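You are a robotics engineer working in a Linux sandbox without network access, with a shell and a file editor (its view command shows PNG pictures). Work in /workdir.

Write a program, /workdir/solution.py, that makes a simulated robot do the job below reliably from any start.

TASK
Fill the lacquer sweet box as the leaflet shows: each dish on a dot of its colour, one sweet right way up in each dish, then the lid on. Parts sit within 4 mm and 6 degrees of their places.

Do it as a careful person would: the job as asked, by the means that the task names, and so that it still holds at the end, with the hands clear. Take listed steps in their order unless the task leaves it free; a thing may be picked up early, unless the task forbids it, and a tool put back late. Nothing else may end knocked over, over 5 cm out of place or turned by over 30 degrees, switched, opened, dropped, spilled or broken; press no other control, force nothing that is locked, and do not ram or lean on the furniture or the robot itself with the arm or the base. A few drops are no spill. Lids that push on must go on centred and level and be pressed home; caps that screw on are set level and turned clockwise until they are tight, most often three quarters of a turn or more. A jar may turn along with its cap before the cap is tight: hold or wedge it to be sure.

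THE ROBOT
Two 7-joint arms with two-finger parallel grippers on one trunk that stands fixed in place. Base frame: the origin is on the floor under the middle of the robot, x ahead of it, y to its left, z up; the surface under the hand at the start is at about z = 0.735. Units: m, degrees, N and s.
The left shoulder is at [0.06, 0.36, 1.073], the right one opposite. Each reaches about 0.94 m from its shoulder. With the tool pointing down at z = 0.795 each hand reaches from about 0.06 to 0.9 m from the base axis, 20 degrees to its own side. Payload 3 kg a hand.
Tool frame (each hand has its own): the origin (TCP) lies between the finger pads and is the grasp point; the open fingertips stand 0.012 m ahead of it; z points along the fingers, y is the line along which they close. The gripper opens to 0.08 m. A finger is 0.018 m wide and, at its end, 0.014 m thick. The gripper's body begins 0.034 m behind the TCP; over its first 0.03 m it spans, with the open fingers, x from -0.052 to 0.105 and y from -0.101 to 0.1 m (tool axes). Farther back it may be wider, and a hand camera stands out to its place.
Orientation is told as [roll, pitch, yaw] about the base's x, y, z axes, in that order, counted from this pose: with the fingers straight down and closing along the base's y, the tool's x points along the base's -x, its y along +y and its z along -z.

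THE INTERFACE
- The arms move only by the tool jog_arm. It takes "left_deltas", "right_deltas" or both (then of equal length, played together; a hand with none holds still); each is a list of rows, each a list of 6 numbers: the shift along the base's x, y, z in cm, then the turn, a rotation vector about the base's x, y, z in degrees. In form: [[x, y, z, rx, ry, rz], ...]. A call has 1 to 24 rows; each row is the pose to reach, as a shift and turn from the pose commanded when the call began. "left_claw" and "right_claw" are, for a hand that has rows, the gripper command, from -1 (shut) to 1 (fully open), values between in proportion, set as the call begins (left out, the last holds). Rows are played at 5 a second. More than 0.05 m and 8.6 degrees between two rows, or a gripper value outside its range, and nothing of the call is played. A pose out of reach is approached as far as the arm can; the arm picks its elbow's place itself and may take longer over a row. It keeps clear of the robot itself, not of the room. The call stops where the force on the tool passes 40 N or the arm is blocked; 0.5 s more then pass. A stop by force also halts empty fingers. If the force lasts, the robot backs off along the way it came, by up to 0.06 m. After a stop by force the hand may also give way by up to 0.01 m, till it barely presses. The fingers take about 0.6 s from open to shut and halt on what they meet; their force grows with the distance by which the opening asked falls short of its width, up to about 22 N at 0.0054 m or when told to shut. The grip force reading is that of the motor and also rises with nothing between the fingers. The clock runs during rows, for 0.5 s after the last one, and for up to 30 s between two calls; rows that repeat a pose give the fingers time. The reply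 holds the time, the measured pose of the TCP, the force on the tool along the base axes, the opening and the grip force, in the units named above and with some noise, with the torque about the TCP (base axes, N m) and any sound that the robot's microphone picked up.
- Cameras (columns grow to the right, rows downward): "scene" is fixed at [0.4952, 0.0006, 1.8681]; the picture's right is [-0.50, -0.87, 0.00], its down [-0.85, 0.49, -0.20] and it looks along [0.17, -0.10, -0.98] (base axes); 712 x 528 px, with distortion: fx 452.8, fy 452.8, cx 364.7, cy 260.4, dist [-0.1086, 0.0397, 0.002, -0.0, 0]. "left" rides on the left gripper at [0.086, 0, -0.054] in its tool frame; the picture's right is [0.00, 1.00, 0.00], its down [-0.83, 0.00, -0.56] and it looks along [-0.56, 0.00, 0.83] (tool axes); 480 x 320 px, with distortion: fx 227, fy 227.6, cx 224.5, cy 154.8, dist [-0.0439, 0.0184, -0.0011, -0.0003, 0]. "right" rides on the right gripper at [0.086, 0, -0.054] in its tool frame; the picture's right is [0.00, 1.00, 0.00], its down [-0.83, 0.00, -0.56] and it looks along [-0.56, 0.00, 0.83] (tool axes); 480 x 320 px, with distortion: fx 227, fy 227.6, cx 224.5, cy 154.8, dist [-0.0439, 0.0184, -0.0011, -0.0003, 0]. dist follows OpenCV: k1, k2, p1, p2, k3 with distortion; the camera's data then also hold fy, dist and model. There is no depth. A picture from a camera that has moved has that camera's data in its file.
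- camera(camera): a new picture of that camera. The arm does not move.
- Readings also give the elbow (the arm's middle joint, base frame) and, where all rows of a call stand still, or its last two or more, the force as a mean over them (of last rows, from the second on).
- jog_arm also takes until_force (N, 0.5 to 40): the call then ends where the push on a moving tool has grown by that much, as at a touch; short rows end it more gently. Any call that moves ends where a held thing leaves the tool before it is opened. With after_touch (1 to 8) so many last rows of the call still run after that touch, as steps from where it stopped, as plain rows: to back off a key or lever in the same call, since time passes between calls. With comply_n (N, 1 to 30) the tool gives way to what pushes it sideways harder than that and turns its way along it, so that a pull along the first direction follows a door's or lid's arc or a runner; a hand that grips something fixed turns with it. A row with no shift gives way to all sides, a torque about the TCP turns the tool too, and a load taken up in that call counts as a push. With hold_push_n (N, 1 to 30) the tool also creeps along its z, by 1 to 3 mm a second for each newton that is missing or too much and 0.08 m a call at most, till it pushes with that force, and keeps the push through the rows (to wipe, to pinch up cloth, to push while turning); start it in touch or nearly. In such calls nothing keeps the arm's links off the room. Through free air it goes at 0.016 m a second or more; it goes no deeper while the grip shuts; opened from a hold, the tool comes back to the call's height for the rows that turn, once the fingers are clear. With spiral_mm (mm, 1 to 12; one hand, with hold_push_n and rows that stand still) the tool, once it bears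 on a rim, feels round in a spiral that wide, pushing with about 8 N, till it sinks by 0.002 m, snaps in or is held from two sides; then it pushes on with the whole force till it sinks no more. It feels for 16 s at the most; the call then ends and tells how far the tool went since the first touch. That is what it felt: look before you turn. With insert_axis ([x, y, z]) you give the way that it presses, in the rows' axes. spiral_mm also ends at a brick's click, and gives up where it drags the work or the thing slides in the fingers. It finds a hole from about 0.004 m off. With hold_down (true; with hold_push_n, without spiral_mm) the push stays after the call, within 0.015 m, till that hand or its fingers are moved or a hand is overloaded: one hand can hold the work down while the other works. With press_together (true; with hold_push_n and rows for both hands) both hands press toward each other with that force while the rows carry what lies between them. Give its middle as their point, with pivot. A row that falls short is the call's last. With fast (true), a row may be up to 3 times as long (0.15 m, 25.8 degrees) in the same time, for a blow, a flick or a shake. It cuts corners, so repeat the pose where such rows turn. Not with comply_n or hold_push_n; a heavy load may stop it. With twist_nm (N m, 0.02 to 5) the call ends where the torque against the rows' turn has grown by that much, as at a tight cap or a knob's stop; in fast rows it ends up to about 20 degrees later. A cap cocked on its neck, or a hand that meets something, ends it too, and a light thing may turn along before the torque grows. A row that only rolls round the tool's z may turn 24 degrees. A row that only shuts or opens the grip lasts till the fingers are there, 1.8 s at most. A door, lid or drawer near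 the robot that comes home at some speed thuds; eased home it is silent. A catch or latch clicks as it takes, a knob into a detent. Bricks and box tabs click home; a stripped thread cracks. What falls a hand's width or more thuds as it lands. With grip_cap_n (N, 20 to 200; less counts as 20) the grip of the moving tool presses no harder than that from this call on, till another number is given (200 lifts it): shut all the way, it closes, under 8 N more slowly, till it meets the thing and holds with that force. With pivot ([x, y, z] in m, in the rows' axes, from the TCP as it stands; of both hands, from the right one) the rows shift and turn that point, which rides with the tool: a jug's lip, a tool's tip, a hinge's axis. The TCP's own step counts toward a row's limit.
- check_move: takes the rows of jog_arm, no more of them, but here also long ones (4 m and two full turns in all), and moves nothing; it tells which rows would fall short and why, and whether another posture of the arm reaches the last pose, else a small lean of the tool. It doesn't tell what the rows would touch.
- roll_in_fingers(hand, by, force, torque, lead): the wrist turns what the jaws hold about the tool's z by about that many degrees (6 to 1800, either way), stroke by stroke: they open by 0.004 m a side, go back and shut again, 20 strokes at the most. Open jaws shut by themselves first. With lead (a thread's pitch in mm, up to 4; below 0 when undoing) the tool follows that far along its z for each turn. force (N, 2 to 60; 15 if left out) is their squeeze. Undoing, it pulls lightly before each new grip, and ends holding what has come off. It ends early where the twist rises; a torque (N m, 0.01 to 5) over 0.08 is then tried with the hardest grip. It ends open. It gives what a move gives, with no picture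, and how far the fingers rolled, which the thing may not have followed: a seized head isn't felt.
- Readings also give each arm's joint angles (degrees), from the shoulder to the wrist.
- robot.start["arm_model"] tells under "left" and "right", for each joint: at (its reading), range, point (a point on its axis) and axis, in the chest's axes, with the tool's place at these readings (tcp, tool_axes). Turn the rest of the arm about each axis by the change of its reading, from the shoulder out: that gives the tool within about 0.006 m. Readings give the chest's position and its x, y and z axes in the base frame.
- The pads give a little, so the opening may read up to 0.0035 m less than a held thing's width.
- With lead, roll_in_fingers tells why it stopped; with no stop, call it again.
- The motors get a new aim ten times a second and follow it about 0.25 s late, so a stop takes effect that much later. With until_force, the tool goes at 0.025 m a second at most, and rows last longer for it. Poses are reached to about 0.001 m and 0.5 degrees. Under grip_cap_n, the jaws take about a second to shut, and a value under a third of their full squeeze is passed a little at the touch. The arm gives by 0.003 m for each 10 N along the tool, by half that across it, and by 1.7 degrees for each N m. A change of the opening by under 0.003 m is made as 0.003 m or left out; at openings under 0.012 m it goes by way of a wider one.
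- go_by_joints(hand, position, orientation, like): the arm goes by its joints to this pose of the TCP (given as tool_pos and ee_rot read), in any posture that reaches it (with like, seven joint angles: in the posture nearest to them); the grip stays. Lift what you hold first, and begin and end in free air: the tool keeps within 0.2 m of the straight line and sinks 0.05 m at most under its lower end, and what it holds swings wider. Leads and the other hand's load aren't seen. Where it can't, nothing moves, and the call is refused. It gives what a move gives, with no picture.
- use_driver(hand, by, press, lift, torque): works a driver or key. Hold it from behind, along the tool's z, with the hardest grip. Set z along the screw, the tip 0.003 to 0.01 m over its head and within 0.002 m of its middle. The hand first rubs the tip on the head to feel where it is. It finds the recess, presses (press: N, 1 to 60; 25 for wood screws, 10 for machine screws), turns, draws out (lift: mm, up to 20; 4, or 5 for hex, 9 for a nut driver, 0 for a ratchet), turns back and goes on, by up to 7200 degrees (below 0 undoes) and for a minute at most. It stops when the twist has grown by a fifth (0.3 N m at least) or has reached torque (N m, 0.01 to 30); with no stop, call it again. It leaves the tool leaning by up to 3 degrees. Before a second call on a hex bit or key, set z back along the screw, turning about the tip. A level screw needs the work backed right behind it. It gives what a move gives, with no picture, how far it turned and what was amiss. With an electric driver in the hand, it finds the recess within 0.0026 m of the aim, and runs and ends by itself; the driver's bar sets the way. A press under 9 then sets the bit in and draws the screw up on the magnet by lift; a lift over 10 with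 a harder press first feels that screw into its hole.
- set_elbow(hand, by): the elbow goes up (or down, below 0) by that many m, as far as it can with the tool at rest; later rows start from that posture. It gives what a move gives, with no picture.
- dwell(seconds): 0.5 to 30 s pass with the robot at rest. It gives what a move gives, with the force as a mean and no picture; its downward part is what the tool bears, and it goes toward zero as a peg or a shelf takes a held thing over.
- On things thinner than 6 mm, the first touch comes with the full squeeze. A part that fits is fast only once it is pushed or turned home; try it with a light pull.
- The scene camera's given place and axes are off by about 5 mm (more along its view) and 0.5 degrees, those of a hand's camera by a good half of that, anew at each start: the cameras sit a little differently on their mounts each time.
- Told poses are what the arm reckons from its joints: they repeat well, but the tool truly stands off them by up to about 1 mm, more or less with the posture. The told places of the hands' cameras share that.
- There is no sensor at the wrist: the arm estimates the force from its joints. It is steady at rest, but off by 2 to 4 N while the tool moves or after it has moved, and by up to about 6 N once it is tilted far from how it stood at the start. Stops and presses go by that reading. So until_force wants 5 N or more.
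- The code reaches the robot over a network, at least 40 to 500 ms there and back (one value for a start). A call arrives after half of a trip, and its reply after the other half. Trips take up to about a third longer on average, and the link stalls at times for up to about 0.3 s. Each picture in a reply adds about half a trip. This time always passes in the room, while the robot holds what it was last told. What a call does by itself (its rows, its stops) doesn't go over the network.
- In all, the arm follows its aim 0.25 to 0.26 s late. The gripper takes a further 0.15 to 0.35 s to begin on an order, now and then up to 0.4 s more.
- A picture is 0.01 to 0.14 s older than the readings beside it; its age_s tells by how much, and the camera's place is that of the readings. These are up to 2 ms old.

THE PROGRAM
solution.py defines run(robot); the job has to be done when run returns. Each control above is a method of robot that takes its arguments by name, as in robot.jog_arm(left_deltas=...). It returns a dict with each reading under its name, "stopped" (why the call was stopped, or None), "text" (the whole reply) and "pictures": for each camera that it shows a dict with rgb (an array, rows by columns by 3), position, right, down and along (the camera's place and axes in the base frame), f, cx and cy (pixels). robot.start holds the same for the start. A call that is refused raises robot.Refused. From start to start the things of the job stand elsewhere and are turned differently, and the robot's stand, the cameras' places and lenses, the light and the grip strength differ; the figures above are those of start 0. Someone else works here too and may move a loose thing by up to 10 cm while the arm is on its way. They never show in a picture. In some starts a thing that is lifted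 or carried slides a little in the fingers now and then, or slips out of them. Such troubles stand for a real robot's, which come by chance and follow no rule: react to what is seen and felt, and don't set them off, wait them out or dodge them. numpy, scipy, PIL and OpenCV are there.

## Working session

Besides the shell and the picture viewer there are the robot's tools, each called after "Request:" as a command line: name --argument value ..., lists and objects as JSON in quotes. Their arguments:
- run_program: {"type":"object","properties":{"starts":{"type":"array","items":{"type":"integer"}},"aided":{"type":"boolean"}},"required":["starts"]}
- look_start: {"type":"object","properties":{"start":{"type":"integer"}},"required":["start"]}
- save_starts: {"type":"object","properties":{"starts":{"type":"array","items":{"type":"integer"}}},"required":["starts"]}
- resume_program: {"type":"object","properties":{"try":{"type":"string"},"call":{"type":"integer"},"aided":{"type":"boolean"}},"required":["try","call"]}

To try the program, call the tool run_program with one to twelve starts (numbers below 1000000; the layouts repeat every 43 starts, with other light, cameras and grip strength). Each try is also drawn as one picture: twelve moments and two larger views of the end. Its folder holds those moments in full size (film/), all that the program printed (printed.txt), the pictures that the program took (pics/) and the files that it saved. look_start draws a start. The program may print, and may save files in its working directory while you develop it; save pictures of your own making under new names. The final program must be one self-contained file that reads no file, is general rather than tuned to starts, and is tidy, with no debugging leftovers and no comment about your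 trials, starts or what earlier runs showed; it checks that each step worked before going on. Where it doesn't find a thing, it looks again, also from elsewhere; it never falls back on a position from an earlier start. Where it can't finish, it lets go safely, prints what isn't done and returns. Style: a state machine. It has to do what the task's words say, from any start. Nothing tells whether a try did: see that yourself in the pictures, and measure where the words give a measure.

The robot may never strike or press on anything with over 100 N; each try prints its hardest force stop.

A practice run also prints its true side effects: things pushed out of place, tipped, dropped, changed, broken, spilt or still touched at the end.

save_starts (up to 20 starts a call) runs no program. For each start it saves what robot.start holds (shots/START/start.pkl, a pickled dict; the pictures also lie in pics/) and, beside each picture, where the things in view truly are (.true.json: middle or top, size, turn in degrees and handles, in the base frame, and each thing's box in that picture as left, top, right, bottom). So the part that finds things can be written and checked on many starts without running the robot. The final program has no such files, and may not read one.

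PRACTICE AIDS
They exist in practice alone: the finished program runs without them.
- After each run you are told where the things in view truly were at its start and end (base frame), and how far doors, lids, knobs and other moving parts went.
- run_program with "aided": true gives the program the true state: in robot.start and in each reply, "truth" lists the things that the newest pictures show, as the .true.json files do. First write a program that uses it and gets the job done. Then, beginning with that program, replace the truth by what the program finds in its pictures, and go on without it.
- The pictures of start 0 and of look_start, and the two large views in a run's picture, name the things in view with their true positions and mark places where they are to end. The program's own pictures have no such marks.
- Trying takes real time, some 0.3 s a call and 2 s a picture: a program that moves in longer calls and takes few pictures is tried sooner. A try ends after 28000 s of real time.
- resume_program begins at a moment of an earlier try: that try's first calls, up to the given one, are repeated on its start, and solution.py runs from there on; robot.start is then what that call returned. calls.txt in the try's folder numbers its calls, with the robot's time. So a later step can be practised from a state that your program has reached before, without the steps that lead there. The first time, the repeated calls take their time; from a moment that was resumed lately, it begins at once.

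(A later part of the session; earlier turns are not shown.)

Request:
run_program --starts '[42,85,128,171,214,257,300,343]' --aided true

```text
start 42: the program ran to its end; ended at 240 s after 152 calls; force stops 0; side effects: none; picture: runs/025_start42/film.png
truly, at the start (base frame, m): pink fan dish middle [0.756, 0.242, 0.761], turned -90.0 degrees; mooncake middle [0.522, -0.324, 0.759], turned -90.0 degrees; green fan dish middle [0.764, 0.083, 0.761], turned -102.0 degrees; white pastry middle [0.543, -0.117, 0.759], turned -104.0 degrees; pink fan dish middle [0.651, 0.1, 0.761], turned -90.0 degrees; mooncake middle [0.528, -0.568, 0.759], turned 39.0 degrees; green fan dish middle [0.651, 0.242, 0.761], turned -90.0 degrees; white pastry middle [0.522, -0.397, 0.759], turned -90.0 degrees; pink fan dish middle [0.528, 0.269, 0.761], turned 22.0 degrees; mooncake middle [0.463, -0.171, 0.757], turned 167.0 degrees; green fan dish middle [0.546, 0.1, 0.761], turned -90.0 degrees; white pastry middle [0.485, -0.477, 0.759], turned 53.0 degrees; yellow six-sided dish middle [0.536, -0.029, 0.761], turned 122.0 degrees; dried persimmon middle [0.474, -0.238, 0.757], turned 165.0 degrees; lacquer lid middle [0.692, -0.435, 0.768], turned -90.0 degrees; lacquer sweet box middle [0.698, -0.13, 0.77], turned -90.0 degrees
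truly, at the end (base frame, m): pink fan dish middle [0.756, 0.242, 0.761], turned -90.0 degrees; mooncake middle [0.522, -0.324, 0.759], turned -90.0 degrees; green fan dish middle [0.764, 0.083, 0.761], turned -102.0 degrees; white pastry middle [0.544, -0.118, 0.759], turned -102.0 degrees; pink fan dish middle [0.651, 0.1, 0.761], turned -90.0 degrees; mooncake middle [0.528, -0.568, 0.759], turned 39.0 degrees; green fan dish middle [0.651, 0.242, 0.761], turned -90.0 degrees; white pastry middle [0.524, -0.399, 0.759], turned -77.0 degrees; pink fan dish middle [0.528, 0.269, 0.761], turned 22.0 degrees; mooncake middle [0.463, -0.171, 0.757], turned 166.0 degrees; green fan dish middle [0.546, 0.1, 0.761], turned -90.0 degrees; white pastry middle [0.485, -0.48, 0.759], turned 50.0 degrees; yellow six-sided dish middle [0.536, -0.029, 0.761], turned 122.0 degrees; dried persimmon middle [0.474, -0.238, 0.757], turned 165.0 degrees; lacquer lid middle [0.692, -0.435, 0.768], turned -90.0 degrees; sweet box board middle [0.64, -0.13, 0.741], turned -90.0 degrees
(0.042,) 40.3/1.2>40.6/1.2 HELD | 40.6/1.1>40.6/1.9 HELD | 41.9/1.1!>41.9/0.4 HELD | 41.9/0.4!>41.9/0.7 HELD | 42.2/0.8!>42.2/0.9 HELD
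(0.047, 0.044, 0.041) 47.2/0.0>44.2/0.1>33.3/8.5!>41.3/0.0 lost | 47.2/0.1>44.2/0.2>39.9/1.6!>39.6/1.1 HELD | 46.5/0.1>43.6/0.4>40.9/1.0!>40.9/1.4 HELD | 46.9/0.0>43.9/0.0>41.3/1.0!>41.3/0.8 HELD | 47.2/0.0>44.2/0.1>33.7/10.1!>40.9/0.0 lost
(-0.0405,) 40.6/1.4!>40.6/1.4 HELD | 40.9/1.1>40.9/0.8 HELD | 40.6/1.0>40.9/2.0 HELD | 33.0/9.0!>40.3/0.2 lost | 39.6/0.8>39.6/1.5 HELD

start 85: the program ran to its end; ended at 204 s after 152 calls; force stops 0; side effects: none; picture: runs/025_start85/film.png
truly, at the start (base frame, m): pink fan dish middle [0.756, 0.242, 0.761], turned -90.0 degrees; mooncake middle [0.522, -0.324, 0.759], turned -90.0 degrees; green fan dish middle [0.764, 0.083, 0.761], turned -102.0 degrees; white pastry middle [0.543, -0.117, 0.759], turned -104.0 degrees; pink fan dish middle [0.651, 0.1, 0.761], turned -90.0 degrees; mooncake middle [0.528, -0.568, 0.759], turned 39.0 degrees; green fan dish middle [0.651, 0.242, 0.761], turned -90.0 degrees; white pastry middle [0.522, -0.397, 0.759], turned -90.0 degrees; pink fan dish middle [0.528, 0.269, 0.761], turned 22.0 degrees; mooncake middle [0.463, -0.171, 0.757], turned 167.0 degrees; green fan dish middle [0.546, 0.1, 0.761], turned -90.0 degrees; white pastry middle [0.485, -0.477, 0.759], turned 53.0 degrees; yellow six-sided dish middle [0.536, -0.029, 0.761], turned 122.0 degrees; dried persimmon middle [0.474, -0.238, 0.757], turned 165.0 degrees; lacquer lid middle [0.692, -0.435, 0.768], turned -90.0 degrees; sweet box board middle [0.64, -0.13, 0.741], turned -90.0 degrees
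truly, at the end (base frame, m): pink fan dish middle [0.756, 0.242, 0.761], turned -90.0 degrees; mooncake middle [0.522, -0.324, 0.759], turned -90.0 degrees; green fan dish middle [0.764, 0.083, 0.761], turned -102.0 degrees; white pastry middle [0.542, -0.117, 0.759], turned -102.0 degrees; pink fan dish middle [0.651, 0.1, 0.761], turned -90.0 degrees; mooncake middle [0.528, -0.568, 0.759], turned 39.0 degrees; green fan dish middle [0.651, 0.242, 0.761], turned -90.0 degrees; white pastry middle [0.522, -0.397, 0.759], turned -91.0 degrees; pink fan dish middle [0.528, 0.269, 0.761], turned 22.0 degrees; mooncake middle [0.463, -0.171, 0.757], turned 166.0 degrees; green fan dish middle [0.546, 0.1, 0.761], turned -90.0 degrees; white pastry middle [0.485, -0.479, 0.759], turned 53.0 degrees; yellow six-sided dish middle [0.536, -0.029, 0.761], turned 122.0 degrees; dried persimmon middle [0.474, -0.238, 0.757], turned 165.0 degrees; lacquer lid middle [0.692, -0.435, 0.768], turned -90.0 degrees; sweet box board middle [0.64, -0.13, 0.741], turned -90.0 degrees
(0.042,) 42.2/0.6>42.5/0.1 HELD | 35.9/8.2!>41.4/0.0 lost | 42.2/0.3>42.2/1.0 HELD | 42.2/0.9>41.8/0.8 HELD | 42.2/0.8>42.2/0.6 HELD
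(0.047, 0.044, 0.041) 47.4/0.0>44.0/0.2>34.8/9.5!>41.4/0.1 lost | 47.0/0.0>44.0/0.0>40.3/0.7!>40.0/1.3 HELD | 47.0/0.0>44.0/0.0>40.3/1.5!>40.3/1.2 HELD | 47.4/0.0>44.4/0.1>34.8/9.2!>41.1/0.1 lost | 47.4/0.1>44.0/0.1>40.3/2.1!>40.0/1.3 HELD
(-0.0405,) 41.1/1.7>40.7/1.6 HELD | 40.0/1.6!>39.6/1.8 HELD | 40.0/1.3!>40.0/1.3 HELD | 35.2/10.6!>40.7/0.0 lost | 40.3/1.1!>40.3/1.3 HELD

start 128: the program ran to its end; ended at 224 s after 152 calls; force stops 0; side effects: none; picture: runs/025_start128/film.png
truly, at the start (base frame, m): pink fan dish middle [0.756, 0.242, 0.761], turned -90.0 degrees; mooncake middle [0.522, -0.324, 0.759], turned -90.0 degrees; green fan dish middle [0.764, 0.083, 0.761], turned -102.0 degrees; white pastry middle [0.543, -0.117, 0.759], turned -104.0 degrees; pink fan dish middle [0.651, 0.1, 0.761], turned -90.0 degrees; mooncake middle [0.528, -0.568, 0.759], turned 39.0 degrees; green fan dish middle [0.651, 0.242, 0.761], turned -90.0 degrees; white pastry middle [0.522, -0.397, 0.759], turned -90.0 degrees; pink fan dish middle [0.528, 0.269, 0.761], turned 22.0 degrees; mooncake middle [0.463, -0.171, 0.757], turned 167.0 degrees; green fan dish middle [0.546, 0.1, 0.761], turned -90.0 degrees; white pastry middle [0.485, -0.477, 0.759], turned 53.0 degrees; yellow six-sided dish middle [0.536, -0.029, 0.761], turned 122.0 degrees; lacquer lid middle [0.692, -0.435, 0.768], turned -90.0 degrees; lacquer sweet box middle [0.698, -0.13, 0.77], turned -90.0 degrees; sweet box board middle [0.64, -0.13, 0.741], turned -90.0 degrees
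truly, at the end (base frame, m): pink fan dish middle [0.756, 0.242, 0.761], turned -90.0 degrees; mooncake middle [0.522, -0.324, 0.759], turned -90.0 degrees; green fan dish middle [0.764, 0.083, 0.761], turned -102.0 degrees; white pastry middle [0.543, -0.116, 0.759], turned -104.0 degrees; pink fan dish middle [0.651, 0.1, 0.761], turned -90.0 degrees; mooncake middle [0.528, -0.568, 0.759], turned 39.0 degrees; green fan dish middle [0.651, 0.242, 0.761], turned -90.0 degrees; white pastry middle [0.523, -0.398, 0.759], turned -95.0 degrees; pink fan dish middle [0.528, 0.269, 0.761], turned 22.0 degrees; mooncake middle [0.463, -0.171, 0.757], turned 166.0 degrees; green fan dish middle [0.546, 0.1, 0.761], turned -90.0 degrees; white pastry middle [0.485, -0.478, 0.759], turned 52.0 degrees; yellow six-sided dish middle [0.536, -0.029, 0.761], turned 122.0 degrees; lacquer lid middle [0.692, -0.435, 0.768], turned -90.0 degrees; sweet box board middle [0.64, -0.13, 0.741], turned -90.0 degrees; lacquer sweet box middle [0.702, -0.13, 0.77], turned -90.0 degrees
(0.042,) 40.5/1.3>40.5/0.9 HELD | 41.9/0.5!>41.9/0.6 HELD | 41.9/0.4!>42.0/0.5 HELD | 42.1/0.5>42.1/0.7 HELD | 40.5/1.2>40.5/1.0 HELD
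(0.047, 0.044, 0.041) 47.5/0.0>44.5/0.0>40.0/2.0!>40.0/1.6 HELD | 47.0/0.0>44.0/0.2>40.5/1.7!>40.5/1.3 HELD | 47.5/0.2>44.4/0.0>40.5/1.3!>40.5/0.9 HELD | 47.5/0.1>44.5/0.0>33.7/8.7!>41.3/0.1 lost | 46.8/0.0>43.7/0.1>40.9/0.4!>40.9/1.3 HELD
(-0.0405,) 40.0/1.5!>39.9/1.4 HELD | 40.0/1.7!>40.0/1.8 HELD | 40.7/1.1>40.7/1.5 HELD | 33.9/10.0!>40.6/0.0 lost | 40.5/1.0!>40.5/1.5 HELD

start 171: the program ran to its end; ended at 223 s after 152 calls; force stops 0; side effects: none; picture: runs/025_start171/film.png
truly, at the start (base frame, m): pink fan dish middle [0.756, 0.242, 0.761], turned -90.0 degrees; mooncake middle [0.522, -0.324, 0.759], turned -90.0 degrees; green fan dish middle [0.764, 0.083, 0.761], turned -102.0 degrees; white pastry middle [0.543, -0.117, 0.759], turned -104.0 degrees; pink fan dish middle [0.651, 0.1, 0.761], turned -90.0 degrees; mooncake middle [0.528, -0.568, 0.759], turned 39.0 degrees; green fan dish middle [0.651, 0.242, 0.761], turned -90.0 degrees; white pastry middle [0.522, -0.397, 0.759], turned -90.0 degrees; pink fan dish middle [0.528, 0.269, 0.761], turned 22.0 degrees; mooncake middle [0.463, -0.171, 0.757], turned 167.0 degrees; green fan dish middle [0.546, 0.1, 0.761], turned -90.0 degrees; white pastry middle [0.485, -0.477, 0.759], turned 53.0 degrees; yellow six-sided dish middle [0.536, -0.029, 0.761], turned 122.0 degrees; dried persimmon middle [0.474, -0.238, 0.757], turned 165.0 degrees; lacquer lid middle [0.692, -0.435, 0.768], turned -90.0 degrees; sweet box board middle [0.64, -0.13, 0.741], turned -90.0 degrees
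truly, at the end (base frame, m): pink fan dish middle [0.756, 0.242, 0.761], turned -90.0 degrees; mooncake middle [0.522, -0.324, 0.759], turned -90.0 degrees; green fan dish middle [0.764, 0.083, 0.761], turned -102.0 degrees; white pastry middle [0.542, -0.118, 0.759], turned -104.0 degrees; pink fan dish middle [0.651, 0.1, 0.761], turned -90.0 degrees; mooncake middle [0.528, -0.568, 0.759], turned 39.0 degrees; green fan dish middle [0.651, 0.242, 0.761], turned -90.0 degrees; white pastry middle [0.522, -0.397, 0.759], turned -89.0 degrees; pink fan dish middle [0.528, 0.269, 0.761], turned 22.0 degrees; mooncake middle [0.463, -0.171, 0.757], turned 166.0 degrees; green fan dish middle [0.546, 0.1, 0.761], turned -90.0 degrees; white pastry middle [0.485, -0.477, 0.759], turned 52.0 degrees; yellow six-sided dish middle [0.536, -0.029, 0.761], turned 122.0 degrees; dried persimmon middle [0.474, -0.238, 0.757], turned 165.0 degrees; lacquer lid middle [0.692, -0.435, 0.768], turned -90.0 degrees; sweet box board middle [0.64, -0.13, 0.741], turned -90.0 degrees
(0.042,) 40.8/2.0>40.8/1.1 HELD | 41.9/1.0!>41.9/0.4 HELD | 42.1/0.9!>42.1/0.6 HELD | 42.2/1.1>42.2/0.9 HELD | 40.3/1.6>40.3/1.3 HELD
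(0.047, 0.044, 0.041) 47.4/0.0>44.5/0.1>41.0/1.7!>41.0/1.5 HELD | 46.9/0.0>43.8/0.0>41.3/1.4>41.3/1.0 HELD | 47.2/0.1>44.2/0.0>38.6/4.0!>41.4/0.0 lost | 47.5/0.1>43.5/0.0>40.6/0.2!>40.6/0.5 HELD | 46.7/0.0>43.7/0.0>41.0/1.0!>41.0/1.1 HELD
(-0.0405,) 40.5/1.6!>40.5/1.4 HELD | 40.3/1.2!>40.3/1.6 HELD | 40.5/2.0!>40.6/1.7 HELD | 40.3/1.8!>40.2/1.8 HELD | 40.3/1.6!>40.3/1.6 HELD

start 214: the program ran to its end; ended at 232 s after 152 calls; force stops 0; side effects: none; picture: runs/025_start214/film.png
truly, at the start (base frame, m): pink fan dish middle [0.756, 0.242, 0.761], turned -90.0 degrees; mooncake middle [0.522, -0.324, 0.759], turned -90.0 degrees; green fan dish middle [0.764, 0.083, 0.761], turned -102.0 degrees; white pastry middle [0.543, -0.117, 0.759], turned -104.0 degrees; pink fan dish middle [0.651, 0.1, 0.761], turned -90.0 degrees; mooncake middle [0.528, -0.568, 0.759], turned 39.0 degrees; green fan dish middle [0.651, 0.242, 0.761], turned -90.0 degrees; white pastry middle [0.522, -0.397, 0.759], turned -90.0 degrees; pink fan dish middle [0.528, 0.269, 0.761], turned 22.0 degrees; mooncake middle [0.463, -0.171, 0.757], turned 167.0 degrees; green fan dish middle [0.546, 0.1, 0.761], turned -90.0 degrees; white pastry middle [0.485, -0.477, 0.759], turned 53.0 degrees; yellow six-sided dish middle [0.536, -0.029, 0.761], turned 122.0 degrees; dried persimmon middle [0.474, -0.238, 0.757], turned 165.0 degrees; lacquer lid middle [0.692, -0.435, 0.768], turned -90.0 degrees; lacquer sweet box middle [0.698, -0.13, 0.77], turned -90.0 degrees
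truly, at the end (base frame, m): pink fan dish middle [0.756, 0.242, 0.761], turned -90.0 degrees; mooncake middle [0.522, -0.324, 0.759], turned -90.0 degrees; green fan dish middle [0.764, 0.083, 0.761], turned -102.0 degrees; white pastry middle [0.546, -0.118, 0.759], turned -103.0 degrees; pink fan dish middle [0.651, 0.1, 0.761], turned -90.0 degrees; mooncake middle [0.528, -0.568, 0.759], turned 39.0 degrees; green fan dish middle [0.651, 0.242, 0.761], turned -90.0 degrees; white pastry middle [0.523, -0.398, 0.759], turned -91.0 degrees; pink fan dish middle [0.528, 0.269, 0.761], turned 22.0 degrees; mooncake middle [0.463, -0.171, 0.757], turned 166.0 degrees; green fan dish middle [0.546, 0.1, 0.761], turned -90.0 degrees; white pastry middle [0.486, -0.478, 0.759], turned 52.0 degrees; yellow six-sided dish middle [0.536, -0.029, 0.761], turned 122.0 degrees; dried persimmon middle [0.474, -0.238, 0.757], turned 165.0 degrees; lacquer lid middle [0.692, -0.435, 0.768], turned -90.0 degrees; sweet box board middle [0.64, -0.13, 0.741], turned -90.0 degrees
(0.042,) 40.5/0.7>40.6/1.4 HELD | 41.8/1.2!>41.8/1.2 HELD | 41.9/0.7!>41.9/1.1 HELD | 41.0/1.2!>41.0/1.2 HELD | 42.1/1.3!>42.1/0.8 HELD
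(0.047, 0.044, 0.041) 47.0/0.1>44.2/0.8>39.7/1.9!>39.7/1.6 HELD | 46.6/0.1>43.7/1.1>34.2/12.0!>40.5/0.1 lost | 46.7/0.1>43.7/0.0>41.0/0.3!>41.0/0.7 HELD | 46.9/0.1>43.8/0.0>41.1/0.8!>41.1/1.0 HELD | 47.0/0.1>44.2/0.1>40.0/2.7!>39.8/2.2 HELD
(-0.0405,) 39.7/2.5!>39.7/2.1 HELD | 39.5/1.7!>39.5/1.6 HELD | 38.9/2.6>38.9/2.1 HELD | 39.7/2.3!>39.7/2.4 HELD | 39.4/2.0!>39.4/1.9 HELD

start 257: the program ran to its end; ended at 219 s after 152 calls; force stops 0; side effects: none; picture: runs/025_start257/film.png
truly, at the start (base frame, m): pink fan dish middle [0.756, 0.242, 0.761], turned -90.0 degrees; mooncake middle [0.522, -0.324, 0.759], turned -90.0 degrees; green fan dish middle [0.764, 0.083, 0.761], turned -102.0 degrees; white pastry middle [0.543, -0.117, 0.759], turned -104.0 degrees; pink fan dish middle [0.651, 0.1, 0.761], turned -90.0 degrees; mooncake middle [0.528, -0.568, 0.759], turned 39.0 degrees; green fan dish middle [0.651, 0.242, 0.761], turned -90.0 degrees; white pastry middle [0.522, -0.397, 0.759], turned -90.0 degrees; pink fan dish middle [0.528, 0.269, 0.761], turned 22.0 degrees; mooncake middle [0.463, -0.171, 0.757], turned 167.0 degrees; green fan dish middle [0.546, 0.1, 0.761], turned -90.0 degrees; white pastry middle [0.485, -0.477, 0.759], turned 53.0 degrees; yellow six-sided dish middle [0.536, -0.029, 0.761], turned 122.0 degrees; dried persimmon middle [0.474, -0.238, 0.757], turned 166.0 degrees; lacquer lid middle [0.692, -0.435, 0.768], turned -90.0 degrees; lacquer sweet box middle [0.698, -0.13, 0.77], turned -90.0 degrees
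truly, at the end (base frame, m): pink fan dish middle [0.756, 0.242, 0.761], turned -90.0 degrees; mooncake middle [0.522, -0.324, 0.759], turned -90.0 degrees; green fan dish middle [0.764, 0.083, 0.761], turned -102.0 degrees; white pastry middle [0.541, -0.191, 0.759], turned -116.0 degrees; pink fan dish middle [0.651, 0.1, 0.761], turned -90.0 degrees; mooncake middle [0.528, -0.568, 0.759], turned 39.0 degrees; green fan dish middle [0.651, 0.242, 0.761], turned -90.0 degrees; white pastry middle [0.522, -0.397, 0.759], turned -90.0 degrees; pink fan dish middle [0.528, 0.269, 0.761], turned 22.0 degrees; mooncake middle [0.463, -0.171, 0.757], turned 166.0 degrees; green fan dish middle [0.546, 0.1, 0.761], turned -90.0 degrees; white pastry middle [0.486, -0.478, 0.759], turned 47.0 degrees; yellow six-sided dish middle [0.536, -0.029, 0.761], turned 122.0 degrees; dried persimmon middle [0.474, -0.238, 0.757], turned 166.0 degrees; lacquer lid middle [0.692, -0.435, 0.768], turned -90.0 degrees; sweet box board middle [0.64, -0.13, 0.741], turned -90.0 degrees
(0.042,) 41.8/0.2>41.8/0.1 lost | 42.2/1.4>42.2/0.4 HELD | 42.2/0.6>42.2/1.0 HELD | 42.5/0.2>41.5/0.1 lost | 41.8/0.9>41.8/0.7 HELD
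(0.047, 0.044, 0.041) 46.9/0.1>43.9/0.3>39.4/1.9!>39.4/1.8 HELD | 47.6/0.0>43.9/0.4>40.1/1.6!>40.1/1.0 HELD | 47.3/0.1>44.2/0.1>40.5/1.7!>40.5/1.7 HELD | 47.6/0.0>44.5/0.0>40.8/1.6!>40.8/1.3 HELD | 46.9/0.1>43.9/0.1>40.5/1.8!>40.5/1.5 HELD
(-0.0405,) 40.8/0.8>40.8/1.1 HELD | 40.1/1.7!>40.1/1.8 HELD | 40.8/1.0>40.8/1.5 HELD | 33.7/9.5!>40.5/0.1 lost | 39.4/1.8!>39.1/1.8 HELD

start 300: the program ran to its end; ended at 198 s after 152 calls; force stops 0; side effects: none; picture: runs/025_start300/film.png
truly, at the start (base frame, m): pink fan dish middle [0.756, 0.242, 0.761], turned -90.0 degrees; mooncake middle [0.522, -0.324, 0.759], turned -90.0 degrees; green fan dish middle [0.764, 0.083, 0.761], turned -102.0 degrees; white pastry middle [0.543, -0.117, 0.759], turned -104.0 degrees; pink fan dish middle [0.651, 0.1, 0.761], turned -90.0 degrees; mooncake middle [0.528, -0.568, 0.759], turned 39.0 degrees; green fan dish middle [0.651, 0.242, 0.761], turned -90.0 degrees; white pastry middle [0.522, -0.397, 0.759], turned -90.0 degrees; pink fan dish middle [0.528, 0.269, 0.761], turned 22.0 degrees; mooncake middle [0.463, -0.171, 0.757], turned 167.0 degrees; green fan dish middle [0.546, 0.1, 0.761], turned -90.0 degrees; white pastry middle [0.485, -0.477, 0.759], turned 53.0 degrees; yellow six-sided dish middle [0.536, -0.029, 0.761], turned 122.0 degrees; dried persimmon middle [0.474, -0.238, 0.757], turned 166.0 degrees; lacquer lid middle [0.692, -0.435, 0.768], turned -90.0 degrees; sweet box board middle [0.64, -0.13, 0.741], turned -90.0 degrees
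truly, at the end (base frame, m): pink fan dish middle [0.756, 0.242, 0.761], turned -90.0 degrees; mooncake middle [0.522, -0.324, 0.759], turned -90.0 degrees; green fan dish middle [0.764, 0.083, 0.761], turned -102.0 degrees; white pastry middle [0.542, -0.116, 0.759], turned -105.0 degrees; pink fan dish middle [0.651, 0.1, 0.761], turned -90.0 degrees; mooncake middle [0.528, -0.568, 0.759], turned 39.0 degrees; green fan dish middle [0.651, 0.242, 0.761], turned -90.0 degrees; white pastry middle [0.523, -0.398, 0.759], turned -96.0 degrees; pink fan dish middle [0.528, 0.269, 0.761], turned 22.0 degrees; mooncake middle [0.463, -0.171, 0.757], turned 166.0 degrees; green fan dish middle [0.546, 0.1, 0.761], turned -90.0 degrees; white pastry middle [0.486, -0.477, 0.759], turned 53.0 degrees; yellow six-sided dish middle [0.536, -0.029, 0.761], turned 122.0 degrees; lacquer lid middle [0.692, -0.435, 0.768], turned -90.0 degrees; sweet box board middle [0.64, -0.13, 0.741], turned -90.0 degrees; lacquer sweet box middle [0.702, -0.13, 0.77], turned -90.0 degrees
(0.042,) 41.8/0.5!>41.8/0.6 HELD | 41.8/0.2!>41.8/0.9 HELD | 41.8/0.5>41.8/0.6 HELD | 42.2/0.5>42.2/0.7 HELD | 41.8/0.1>41.8/0.0 lost
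(0.047, 0.044, 0.041) 46.8/0.1>44.0/0.0>41.2/0.8>41.2/1.1 HELD | 47.1/0.0>44.3/0.0>38.4/3.9!>41.2/0.0 lost | 46.8/0.1>44.0/0.1>41.2/0.9!>41.2/0.9 HELD | 47.1/0.1>44.0/0.0>32.9/6.1!>41.5/0.1 lost | 46.5/0.1>43.7/0.0>40.6/0.7!>40.6/0.9 HELD
(-0.0405,) 40.3/1.4!>40.3/1.2 HELD | 40.3/1.3!>40.3/1.4 HELD | 40.3/1.3!>40.3/1.6 HELD | 40.3/1.3!>40.3/1.5 HELD | 40.0/1.3!>40.3/1.1 HELD

start 343: the program ran to its end; ended at 229 s after 152 calls; force stops 1, the hardest at 41 N; side effects: none; picture: runs/025_start343/film.png
truly, at the start (base frame, m): pink fan dish middle [0.756, 0.242, 0.761], turned -90.0 degrees; mooncake middle [0.522, -0.324, 0.759], turned -90.0 degrees; green fan dish middle [0.764, 0.083, 0.761], turned -102.0 degrees; white pastry middle [0.543, -0.117, 0.759], turned -104.0 degrees; pink fan dish middle [0.651, 0.1, 0.761], turned -90.0 degrees; mooncake middle [0.528, -0.568, 0.759], turned 39.0 degrees; green fan dish middle [0.651, 0.242, 0.761], turned -90.0 degrees; white pastry middle [0.522, -0.397, 0.759], turned -90.0 degrees; pink fan dish middle [0.528, 0.269, 0.761], turned 22.0 degrees; mooncake middle [0.463, -0.171, 0.757], turned 167.0 degrees; green fan dish middle [0.546, 0.1, 0.761], turned -90.0 degrees; white pastry middle [0.485, -0.477, 0.759], turned 53.0 degrees; yellow six-sided dish middle [0.536, -0.029, 0.761], turned 122.0 degrees; dried persimmon middle [0.474, -0.238, 0.757], turned 165.0 degrees; lacquer lid middle [0.692, -0.435, 0.768], turned -90.0 degrees; sweet box board middle [0.64, -0.13, 0.741], turned -90.0 degrees
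truly, at the end (base frame, m): pink fan dish middle [0.756, 0.242, 0.761], turned -90.0 degrees; mooncake middle [0.522, -0.324, 0.759], turned -90.0 degrees; green fan dish middle [0.764, 0.083, 0.761], turned -102.0 degrees; white pastry middle [0.557, -0.208, 0.759], turned -99.0 degrees; pink fan dish middle [0.651, 0.1, 0.761], turned -90.0 degrees; mooncake middle [0.528, -0.568, 0.759], turned 39.0 degrees; green fan dish middle [0.651, 0.242, 0.761], turned -90.0 degrees; white pastry middle [0.524, -0.397, 0.759], turned -90.0 degrees; pink fan dish middle [0.528, 0.269, 0.761], turned 22.0 degrees; mooncake middle [0.463, -0.171, 0.757], turned 166.0 degrees; green fan dish middle [0.546, 0.1, 0.761], turned -90.0 degrees; white pastry middle [0.486, -0.477, 0.759], turned 52.0 degrees; yellow six-sided dish middle [0.536, -0.029, 0.761], turned 122.0 degrees; dried persimmon middle [0.474, -0.238, 0.757], turned 165.0 degrees; lacquer lid middle [0.692, -0.435, 0.768], turned -90.0 degrees; sweet box board middle [0.64, -0.13, 0.741], turned -90.0 degrees
(0.042,) 41.5/0.4>41.5/0.2 lost | 41.8/0.1!>41.8/0.5 HELD | 42.0/0.9!>42.0/0.1 HELD | 42.3/0.2>42.0/0.0 lost | 40.3/1.6>40.3/1.0 HELD
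(0.047, 0.044, 0.041) 47.3/0.2>44.4/0.1>40.6/1.7!>40.6/1.5 HELD | 46.7/0.0>43.8/0.1>40.9/1.7!>40.9/1.4 HELD | 47.0/0.1>44.1/0.1>41.2/0.7>41.2/1.0 HELD | 47.3/0.0>44.1/0.1>39.7/1.7!>39.7/2.0 HELD | 46.7/0.0>43.5/0.1>40.9/0.8!>40.9/1.1 HELD
(-0.0405,) 40.6/1.0!>40.6/1.5 HELD | 40.6/1.5!>40.6/1.0 HELD | 40.6/1.2!>40.6/0.9 HELD | 40.3/1.6!>40.3/1.4 HELD | 40.6/1.1!>40.6/1.2 HELD
```

```bash
cd /workdir; for d in runs/017* runs/018* runs/019* runs/020* runs/021* runs/023*; do echo "== $d"; cut -c1-400 $d/printed.txt | head -14; done; ls dev
```

```text
== runs/017_start25
4rows 2.5 39.0/23!>39.0/22 39.0/23!>39.0/23 39.0/23!>39.0/23 40.8/3!>41.1/3 39.0/22!>39.0/23 39.0/23!>39.0/23 39.0/23!>39.0/22 39.0/23!>39.0/23
1row 1.9 40.3/9!>39.0/23 39.3/24!>39.3/23 40.6/10>40.6/10 40.0/26!>39.0/23 39.3/23!>39.3/23 40.3/2!>41.1/3 40.6/2!>41.1/3 39.3/24!>39.0/24
2stage 3.9 39.0/23!>41.1/4 39.0/23!>39.3/24 40.3/2!>41.1/4 40.6/26!>41.1/4 39.0/23!>39.0/23 39.0/23!>39.0/23 40.0/0!>41.1/4 39.0/24!>39.0/23
moving 2.0 39.5/24!>39.0/24 39.0/22!>39.3/23 40.0/1!>41.1/4 39.3/24!>41.1/4 40.8/3!>41.1/4 39.5/1!>41.1/3 39.3/24!>39.0/23 40.3/27!>39.0/24
8rows 1.9 47.3/4!>39.0/23 39.0/24!>39.0/23 39.0/23!>39.0/23 39.0/23!>39.0/23 39.0/23!>39.3/24 39.0/23!>39.0/23 40.0/1!>41.1/3 39.0/23!>39.0/24
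== runs/018_start25
1mm 1.6 40.3/9>39.0/23 39.5/24>39.0/23 40.3/10>39.3/24 39.0/23!>39.0/23 39.0/22!>39.0/23 39.0/23!>39.0/23
3mm 1.5 39.0/23!>39.0/23 40.8/4!>41.1/3 41.1/3>41.1/3 39.0/23!>39.0/23 39.0/23!>39.0/23 39.5/24>39.0/23
0.0406 2.0 39.0/23!>39.0/23 41.1/3>41.1/2 41.1/2>41.1/2 41.1/2>41.1/2 41.1/3>41.1/3 41.1/3>41.1/3
0.041 2.2 39.3/22>39.3/22 39.3/22>39.3/22 39.3/22>39.3/21 39.3/22>39.3/22 39.3/21>39.3/21 39.3/21>39.3/22
0.0414 2.0 41.6/0>41.6/1 41.6/1>41.6/0 41.9/0>41.9/1 41.9/0>41.9/0 41.9/0>41.9/0 41.9/0>41.9/0
0.038 2.0 40.0/11>40.0/11 40.0/11>40.0/11 40.0/11>40.0/12 40.0/12>40.0/11 40.0/11>40.0/11 40.0/11>40.0/11
air 2.0 40.0/0>40.0/0 40.0/0>40.0/0 40.0/0>40.0/0 40.0/0>40.0/0 40.0/0>40.0/0 40.0/0>40.0/0
cap 2.3 39.0/23!>39.0/23 41.1/4>41.1/4 39.0/23!>39.3/23 39.0/24!>39.0/23 41.1/4>41.1/4 39.0/23!>39.0/23
== runs/019_start25
41.6 42.1/0 42.1/0 42.1/0 42.1/0 42.1/0 42.1/0
41.3 41.3/1 41.6/1 41.6/0 41.6/0 41.6/0 41.6/0
41.0 41.1/1 41.6/1 40.6/6 41.3/2 39.3/20 39.3/21
40.7 39.0/22!39.0/22 39.0/22!39.0/22 39.3/22!39.3/22 39.3/22!39.3/22 39.3/22!39.3/23 39.3/22!39.3/22
40.4 41.1/3 41.1/3 39.0/22!39.3/22 41.1/3 41.1/3 39.0/22!39.3/23
40.1 39.0/23!39.0/23 40.6/2!41.1/4 39.0/23!39.0/23 39.0/24!39.3/24 40.6/24!39.0/24 39.0/23!39.0/23
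39.8 40.8/6 40.8/6 40.8/6 40.8/6 40.8/6 40.8/6
39.5 40.8/7 40.8/6 40.8/7 40.8/6 40.8/6 40.8/6
39.2 40.6/6 40.6/9 40.6/8 40.6/8 40.3/9 40.8/6
38.9 40.3/9 40.3/10 40.6/9 40.3/9 40.3/9 40.6/8
38.6 40.3/8 40.3/8 40.3/9 40.3/8 40.3/9 40.3/10
38.3 40.3/11 40.3/11 40.3/11 40.0/11 40.3/10 40.3/11
38.0 40.3/11 40.0/11 40.0/11 40.0/10 40.3/12 40.0/12
37.7 39.8/13 40.0/14 40.0/13 40.0/13 40.0/14 39.8/13
== runs/020_start25
44.0 43.9/0.1>43.9/0.0 43.9/0.1>43.9/0.0 43.9/0.0>43.9/0.0
43.5 43.9/0.0>43.9/0.1 43.9/0.1>43.9/0.1 43.9/0.0>43.9/0.0
43.0 43.4/0.1>42.9/0.2 42.9/0.9>42.9/0.0 43.2/0.6>43.2/0.9
42.5 42.4/1.0>42.4/0.4 41.1/1.8!>41.1/1.2 42.6/0.9>42.6/0.2
42.0 41.9/0.6!>41.9/0.5 35.9/9.9!>39.0/16.9 42.4/0.3>42.4/0.6
41.5 35.6/9.5!>41.6/1.0 41.6/0.3>41.9/0.5 41.9/0.4>41.3/0.1
41.0 40.8/1.0!>40.8/1.3 40.0/1.8!>40.0/1.0 40.3/2.1!>40.0/1.2
40.5 40.6/1.3!>40.6/0.9 34.3/8.6!>40.3/0.9 39.8/1.2!>39.5/1.2
40.0 40.0/1.4!>40.0/0.9 39.5/1.3!>39.3/1.2 39.0/2.0!>38.7/2.0
39.5 39.0/1.5!>39.0/1.4 38.2/3.1!>38.0/1.3 38.0/3.0!>37.7/2.3
39.0 37.2/3.2!>36.9/4.0 37.7/2.6!>37.4/2.8 37.7/2.9!>37.7/2.3
38.5 36.4/4.3!>33.8/13.6 37.4/2.5!>37.4/1.5 32.5/10.4!>38.5/1.1
38.0 32.0/9.6!>38.0/0.9 37.2/1.2!>37.2/1.3 37.4/1.5!>37.4/1.2
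37.5 36.4/1.9!>36.1/1.7 36.7/1.8!>36.4/1.9 31.7/10.1!>37.7/1.1
== runs/021_start1
calls 128 clock 248.9 cpu 14  [] 
== runs/021_start5
calls 192 clock 309.4 cpu 16  [] 
== runs/021_start6
calls 160 clock 252.8 cpu 16  [] 
== runs/021_start7
calls 160 clock 308.4 cpu 15  [] 
== runs/021_start9
calls 192 clock 295.8 cpu 16  [] 
== runs/023_start128
A 0.033 33.0/0.6!>33.2/1.9 up 33.2/1.7>33.2/0.8 | 32.1/2.0!>32.1/2.9 up 32.1/2.7>32.1/2.4 | 33.5/0.1!>33.2/0.3 up 33.0/0.1>33.0/0.0
W 0.04 40.3/1.9(z1.8,F2.8)>40.3/2.4 up 40.0/1.0>40.0/0.9 | 40.2/1.2(z1.0,F2.5)>40.0/1.1 up 40.2/1.5>40.2/0.7 | 40.5/2.8(z1.7,F0.4)>40.5/0.9 up 40.5/0.5>40.5/0.6
A 0.0315 30.9/1.1!>31.5/1.3 up 31.1/0.2>31.1/0.0 | 26.0/14.8!>26.5/14.2 up 31.6/0.1>31.6/0.1 | 31.6/0.8>31.6/0.6 up 31.4/0.1!>31.4/0.1
== runs/023_start171
A 0.033 34.2/6.9>34.2/7.0 up 34.2/6.9>34.2/6.8 | 34.7/6.1>34.7/6.2 up 34.7/5.9>34.7/6.5 | 34.4/6.8>34.4/6.7 up 34.4/6.6>34.4/6.7
W 0.04 40.3/1.7(z1.4,F1.5)>40.2/1.4 up 40.3/1.2>40.3/1.4 | 40.0/0.1(z0.1,F0.3)>40.2/0.8 up 40.2/1.5>40.2/0.2 | 33.9/14.6(z0.4,F0.7)>40.0/1.3 up 40.0/0.6>40.0/1.1
A 0.0315 32.8/7.4>32.6/6.7 up 32.6/6.2>32.6/6.0 | 33.3/6.5>33.3/6.3 up 33.3/7.0>33.3/6.1 | 32.8/6.5>32.8/6.6 up 32.6/5.5>32.6/5.7
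== runs/023_start214
A 0.033 34.6/7.2>34.6/7.3 up 34.6/7.0>34.6/7.2 | 34.4/7.2>34.4/7.1 up 34.4/7.5>34.4/6.9 | 33.0/1.1!>33.4/1.3 up 33.4/1.1>33.4/1.1
W 0.04 40.5/0.4(z5.0,F11.4)>40.6/0.6 up 40.3/0.1>40.3/0.1 | 40.2/0.1(z-0.2,F2.6)>40.3/1.2 up 40.3/1.0>40.3/0.5 | 32.0/7.8(z1.8,F2.8)>39.7/1.1 up 39.7/0.9>39.7/0.8
A 0.0315 30.7/9.4!>30.6/8.1 up 30.6/7.7>30.6/8.3 | 30.6/8.4!>30.4/8.3 up 30.4/8.7>30.4/8.5 | 30.7/7.2!>30.6/6.9 up 32.0/0.1>32.0/0.1
== runs/023_start257
A 0.033 33.0/2.0!>33.3/1.9 up 33.3/1.6>33.3/1.7 | 33.0/1.2!>33.0/1.7 up 33.0/2.2>33.0/2.1 | 33.3/1.4>33.3/1.2 up 33.3/1.3>33.3/1.4
W 0.04 32.6/7.2(z2.8,F3.0)>40.5/1.2 up 40.5/1.2>40.5/1.0 | 39.4/2.1(z1.8,F6.9)>39.4/1.4 up 39.4/1.3>39.4/1.3 | 32.6/7.8(z1.2,F2.3)>40.1/1.3 up 40.1/1.2>40.1/1.1
A 0.0315 32.6/6.5>32.6/6.9 up 32.0/3.9>32.0/3.7 | 32.0/5.8>31.6/1.6 up 31.3/0.5!>31.6/1.1 | 32.0/1.4>32.0/1.0 up 31.6/0.0!>31.6/0.1
== runs/023_start42
A 0.033 35.0/6.1>35.0/6.4 up 35.0/6.8>35.0/6.8 | 34.7/6.8>34.7/6.9 up 34.7/7.0>34.7/7.1 | 34.3/6.9>34.3/7.2 up 34.3/7.2>34.3/6.9
W 0.04 40.3/1.3(z0.1,F-0.2)>40.3/0.6 up 40.3/1.1>40.3/1.1 | 40.3/0.9(z1.5,F0.8)>40.3/0.4 up 40.3/0.7>40.3/1.1 | 39.9/0.0(z0.4,F-0.6)>39.9/0.5 up 39.9/0.4>39.9/0.7
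A 0.0315 32.7/7.1>32.7/7.3 up 32.7/6.2>32.7/6.9 | 33.0/6.3>33.0/6.2 up 33.0/5.8>33.0/5.5 | 32.7/7.0>32.7/6.8 up 32.7/6.7>32.7/6.9
== runs/023_start85
A 0.033 33.3/0.1>33.3/0.2 up 33.3/0.0>33.3/0.1 | 32.9/0.1>32.9/0.0 up 32.9/0.1>32.9/0.0 | 32.9/0.0>32.9/0.1 up 32.9/0.0>32.9/0.1
W 0.04 40.7/2.0(z2.2,F0.5)>40.3/1.2 up 40.3/1.0>40.3/1.5 | 39.6/0.1(z-0.6,F-0.4)>40.0/1.4 up 40.0/1.2>40.0/1.6 | 39.6/1.5(z1.1,F1.3)>39.6/1.9 up 39.2/1.6>39.2/1.0
A 0.0315 32.9/6.2>32.9/6.2 up 32.9/6.1>32.9/6.3 | 32.6/6.8>32.6/6.2 up 32.6/5.8>32.6/6.2 | 31.1/2.4!>27.4/13.5 up 31.1/0.0>31.1/0.0
b1.py
b2.py
b3.py
base.py
c1.py
ds.py
e1.py
e2.py
e3.py
e4.py
e5.py
endcheck.py
exp1.py
exp2.py
exp3.py
exp4.py
geo.py
geo2.py
grips.py
grips2.py
lay.py
old_collect.py
ov.py
pics.py
rl.py
seats.py
sheet.py
shim.py
t1.py
t10.py
t11.py
t2.py
t3.py
t4.py
t5.py
t6.py
t7.py
t8.py
t9.py
t_pos.py
tp.py
tv.py
v1.py
x1.py
x2.py
```

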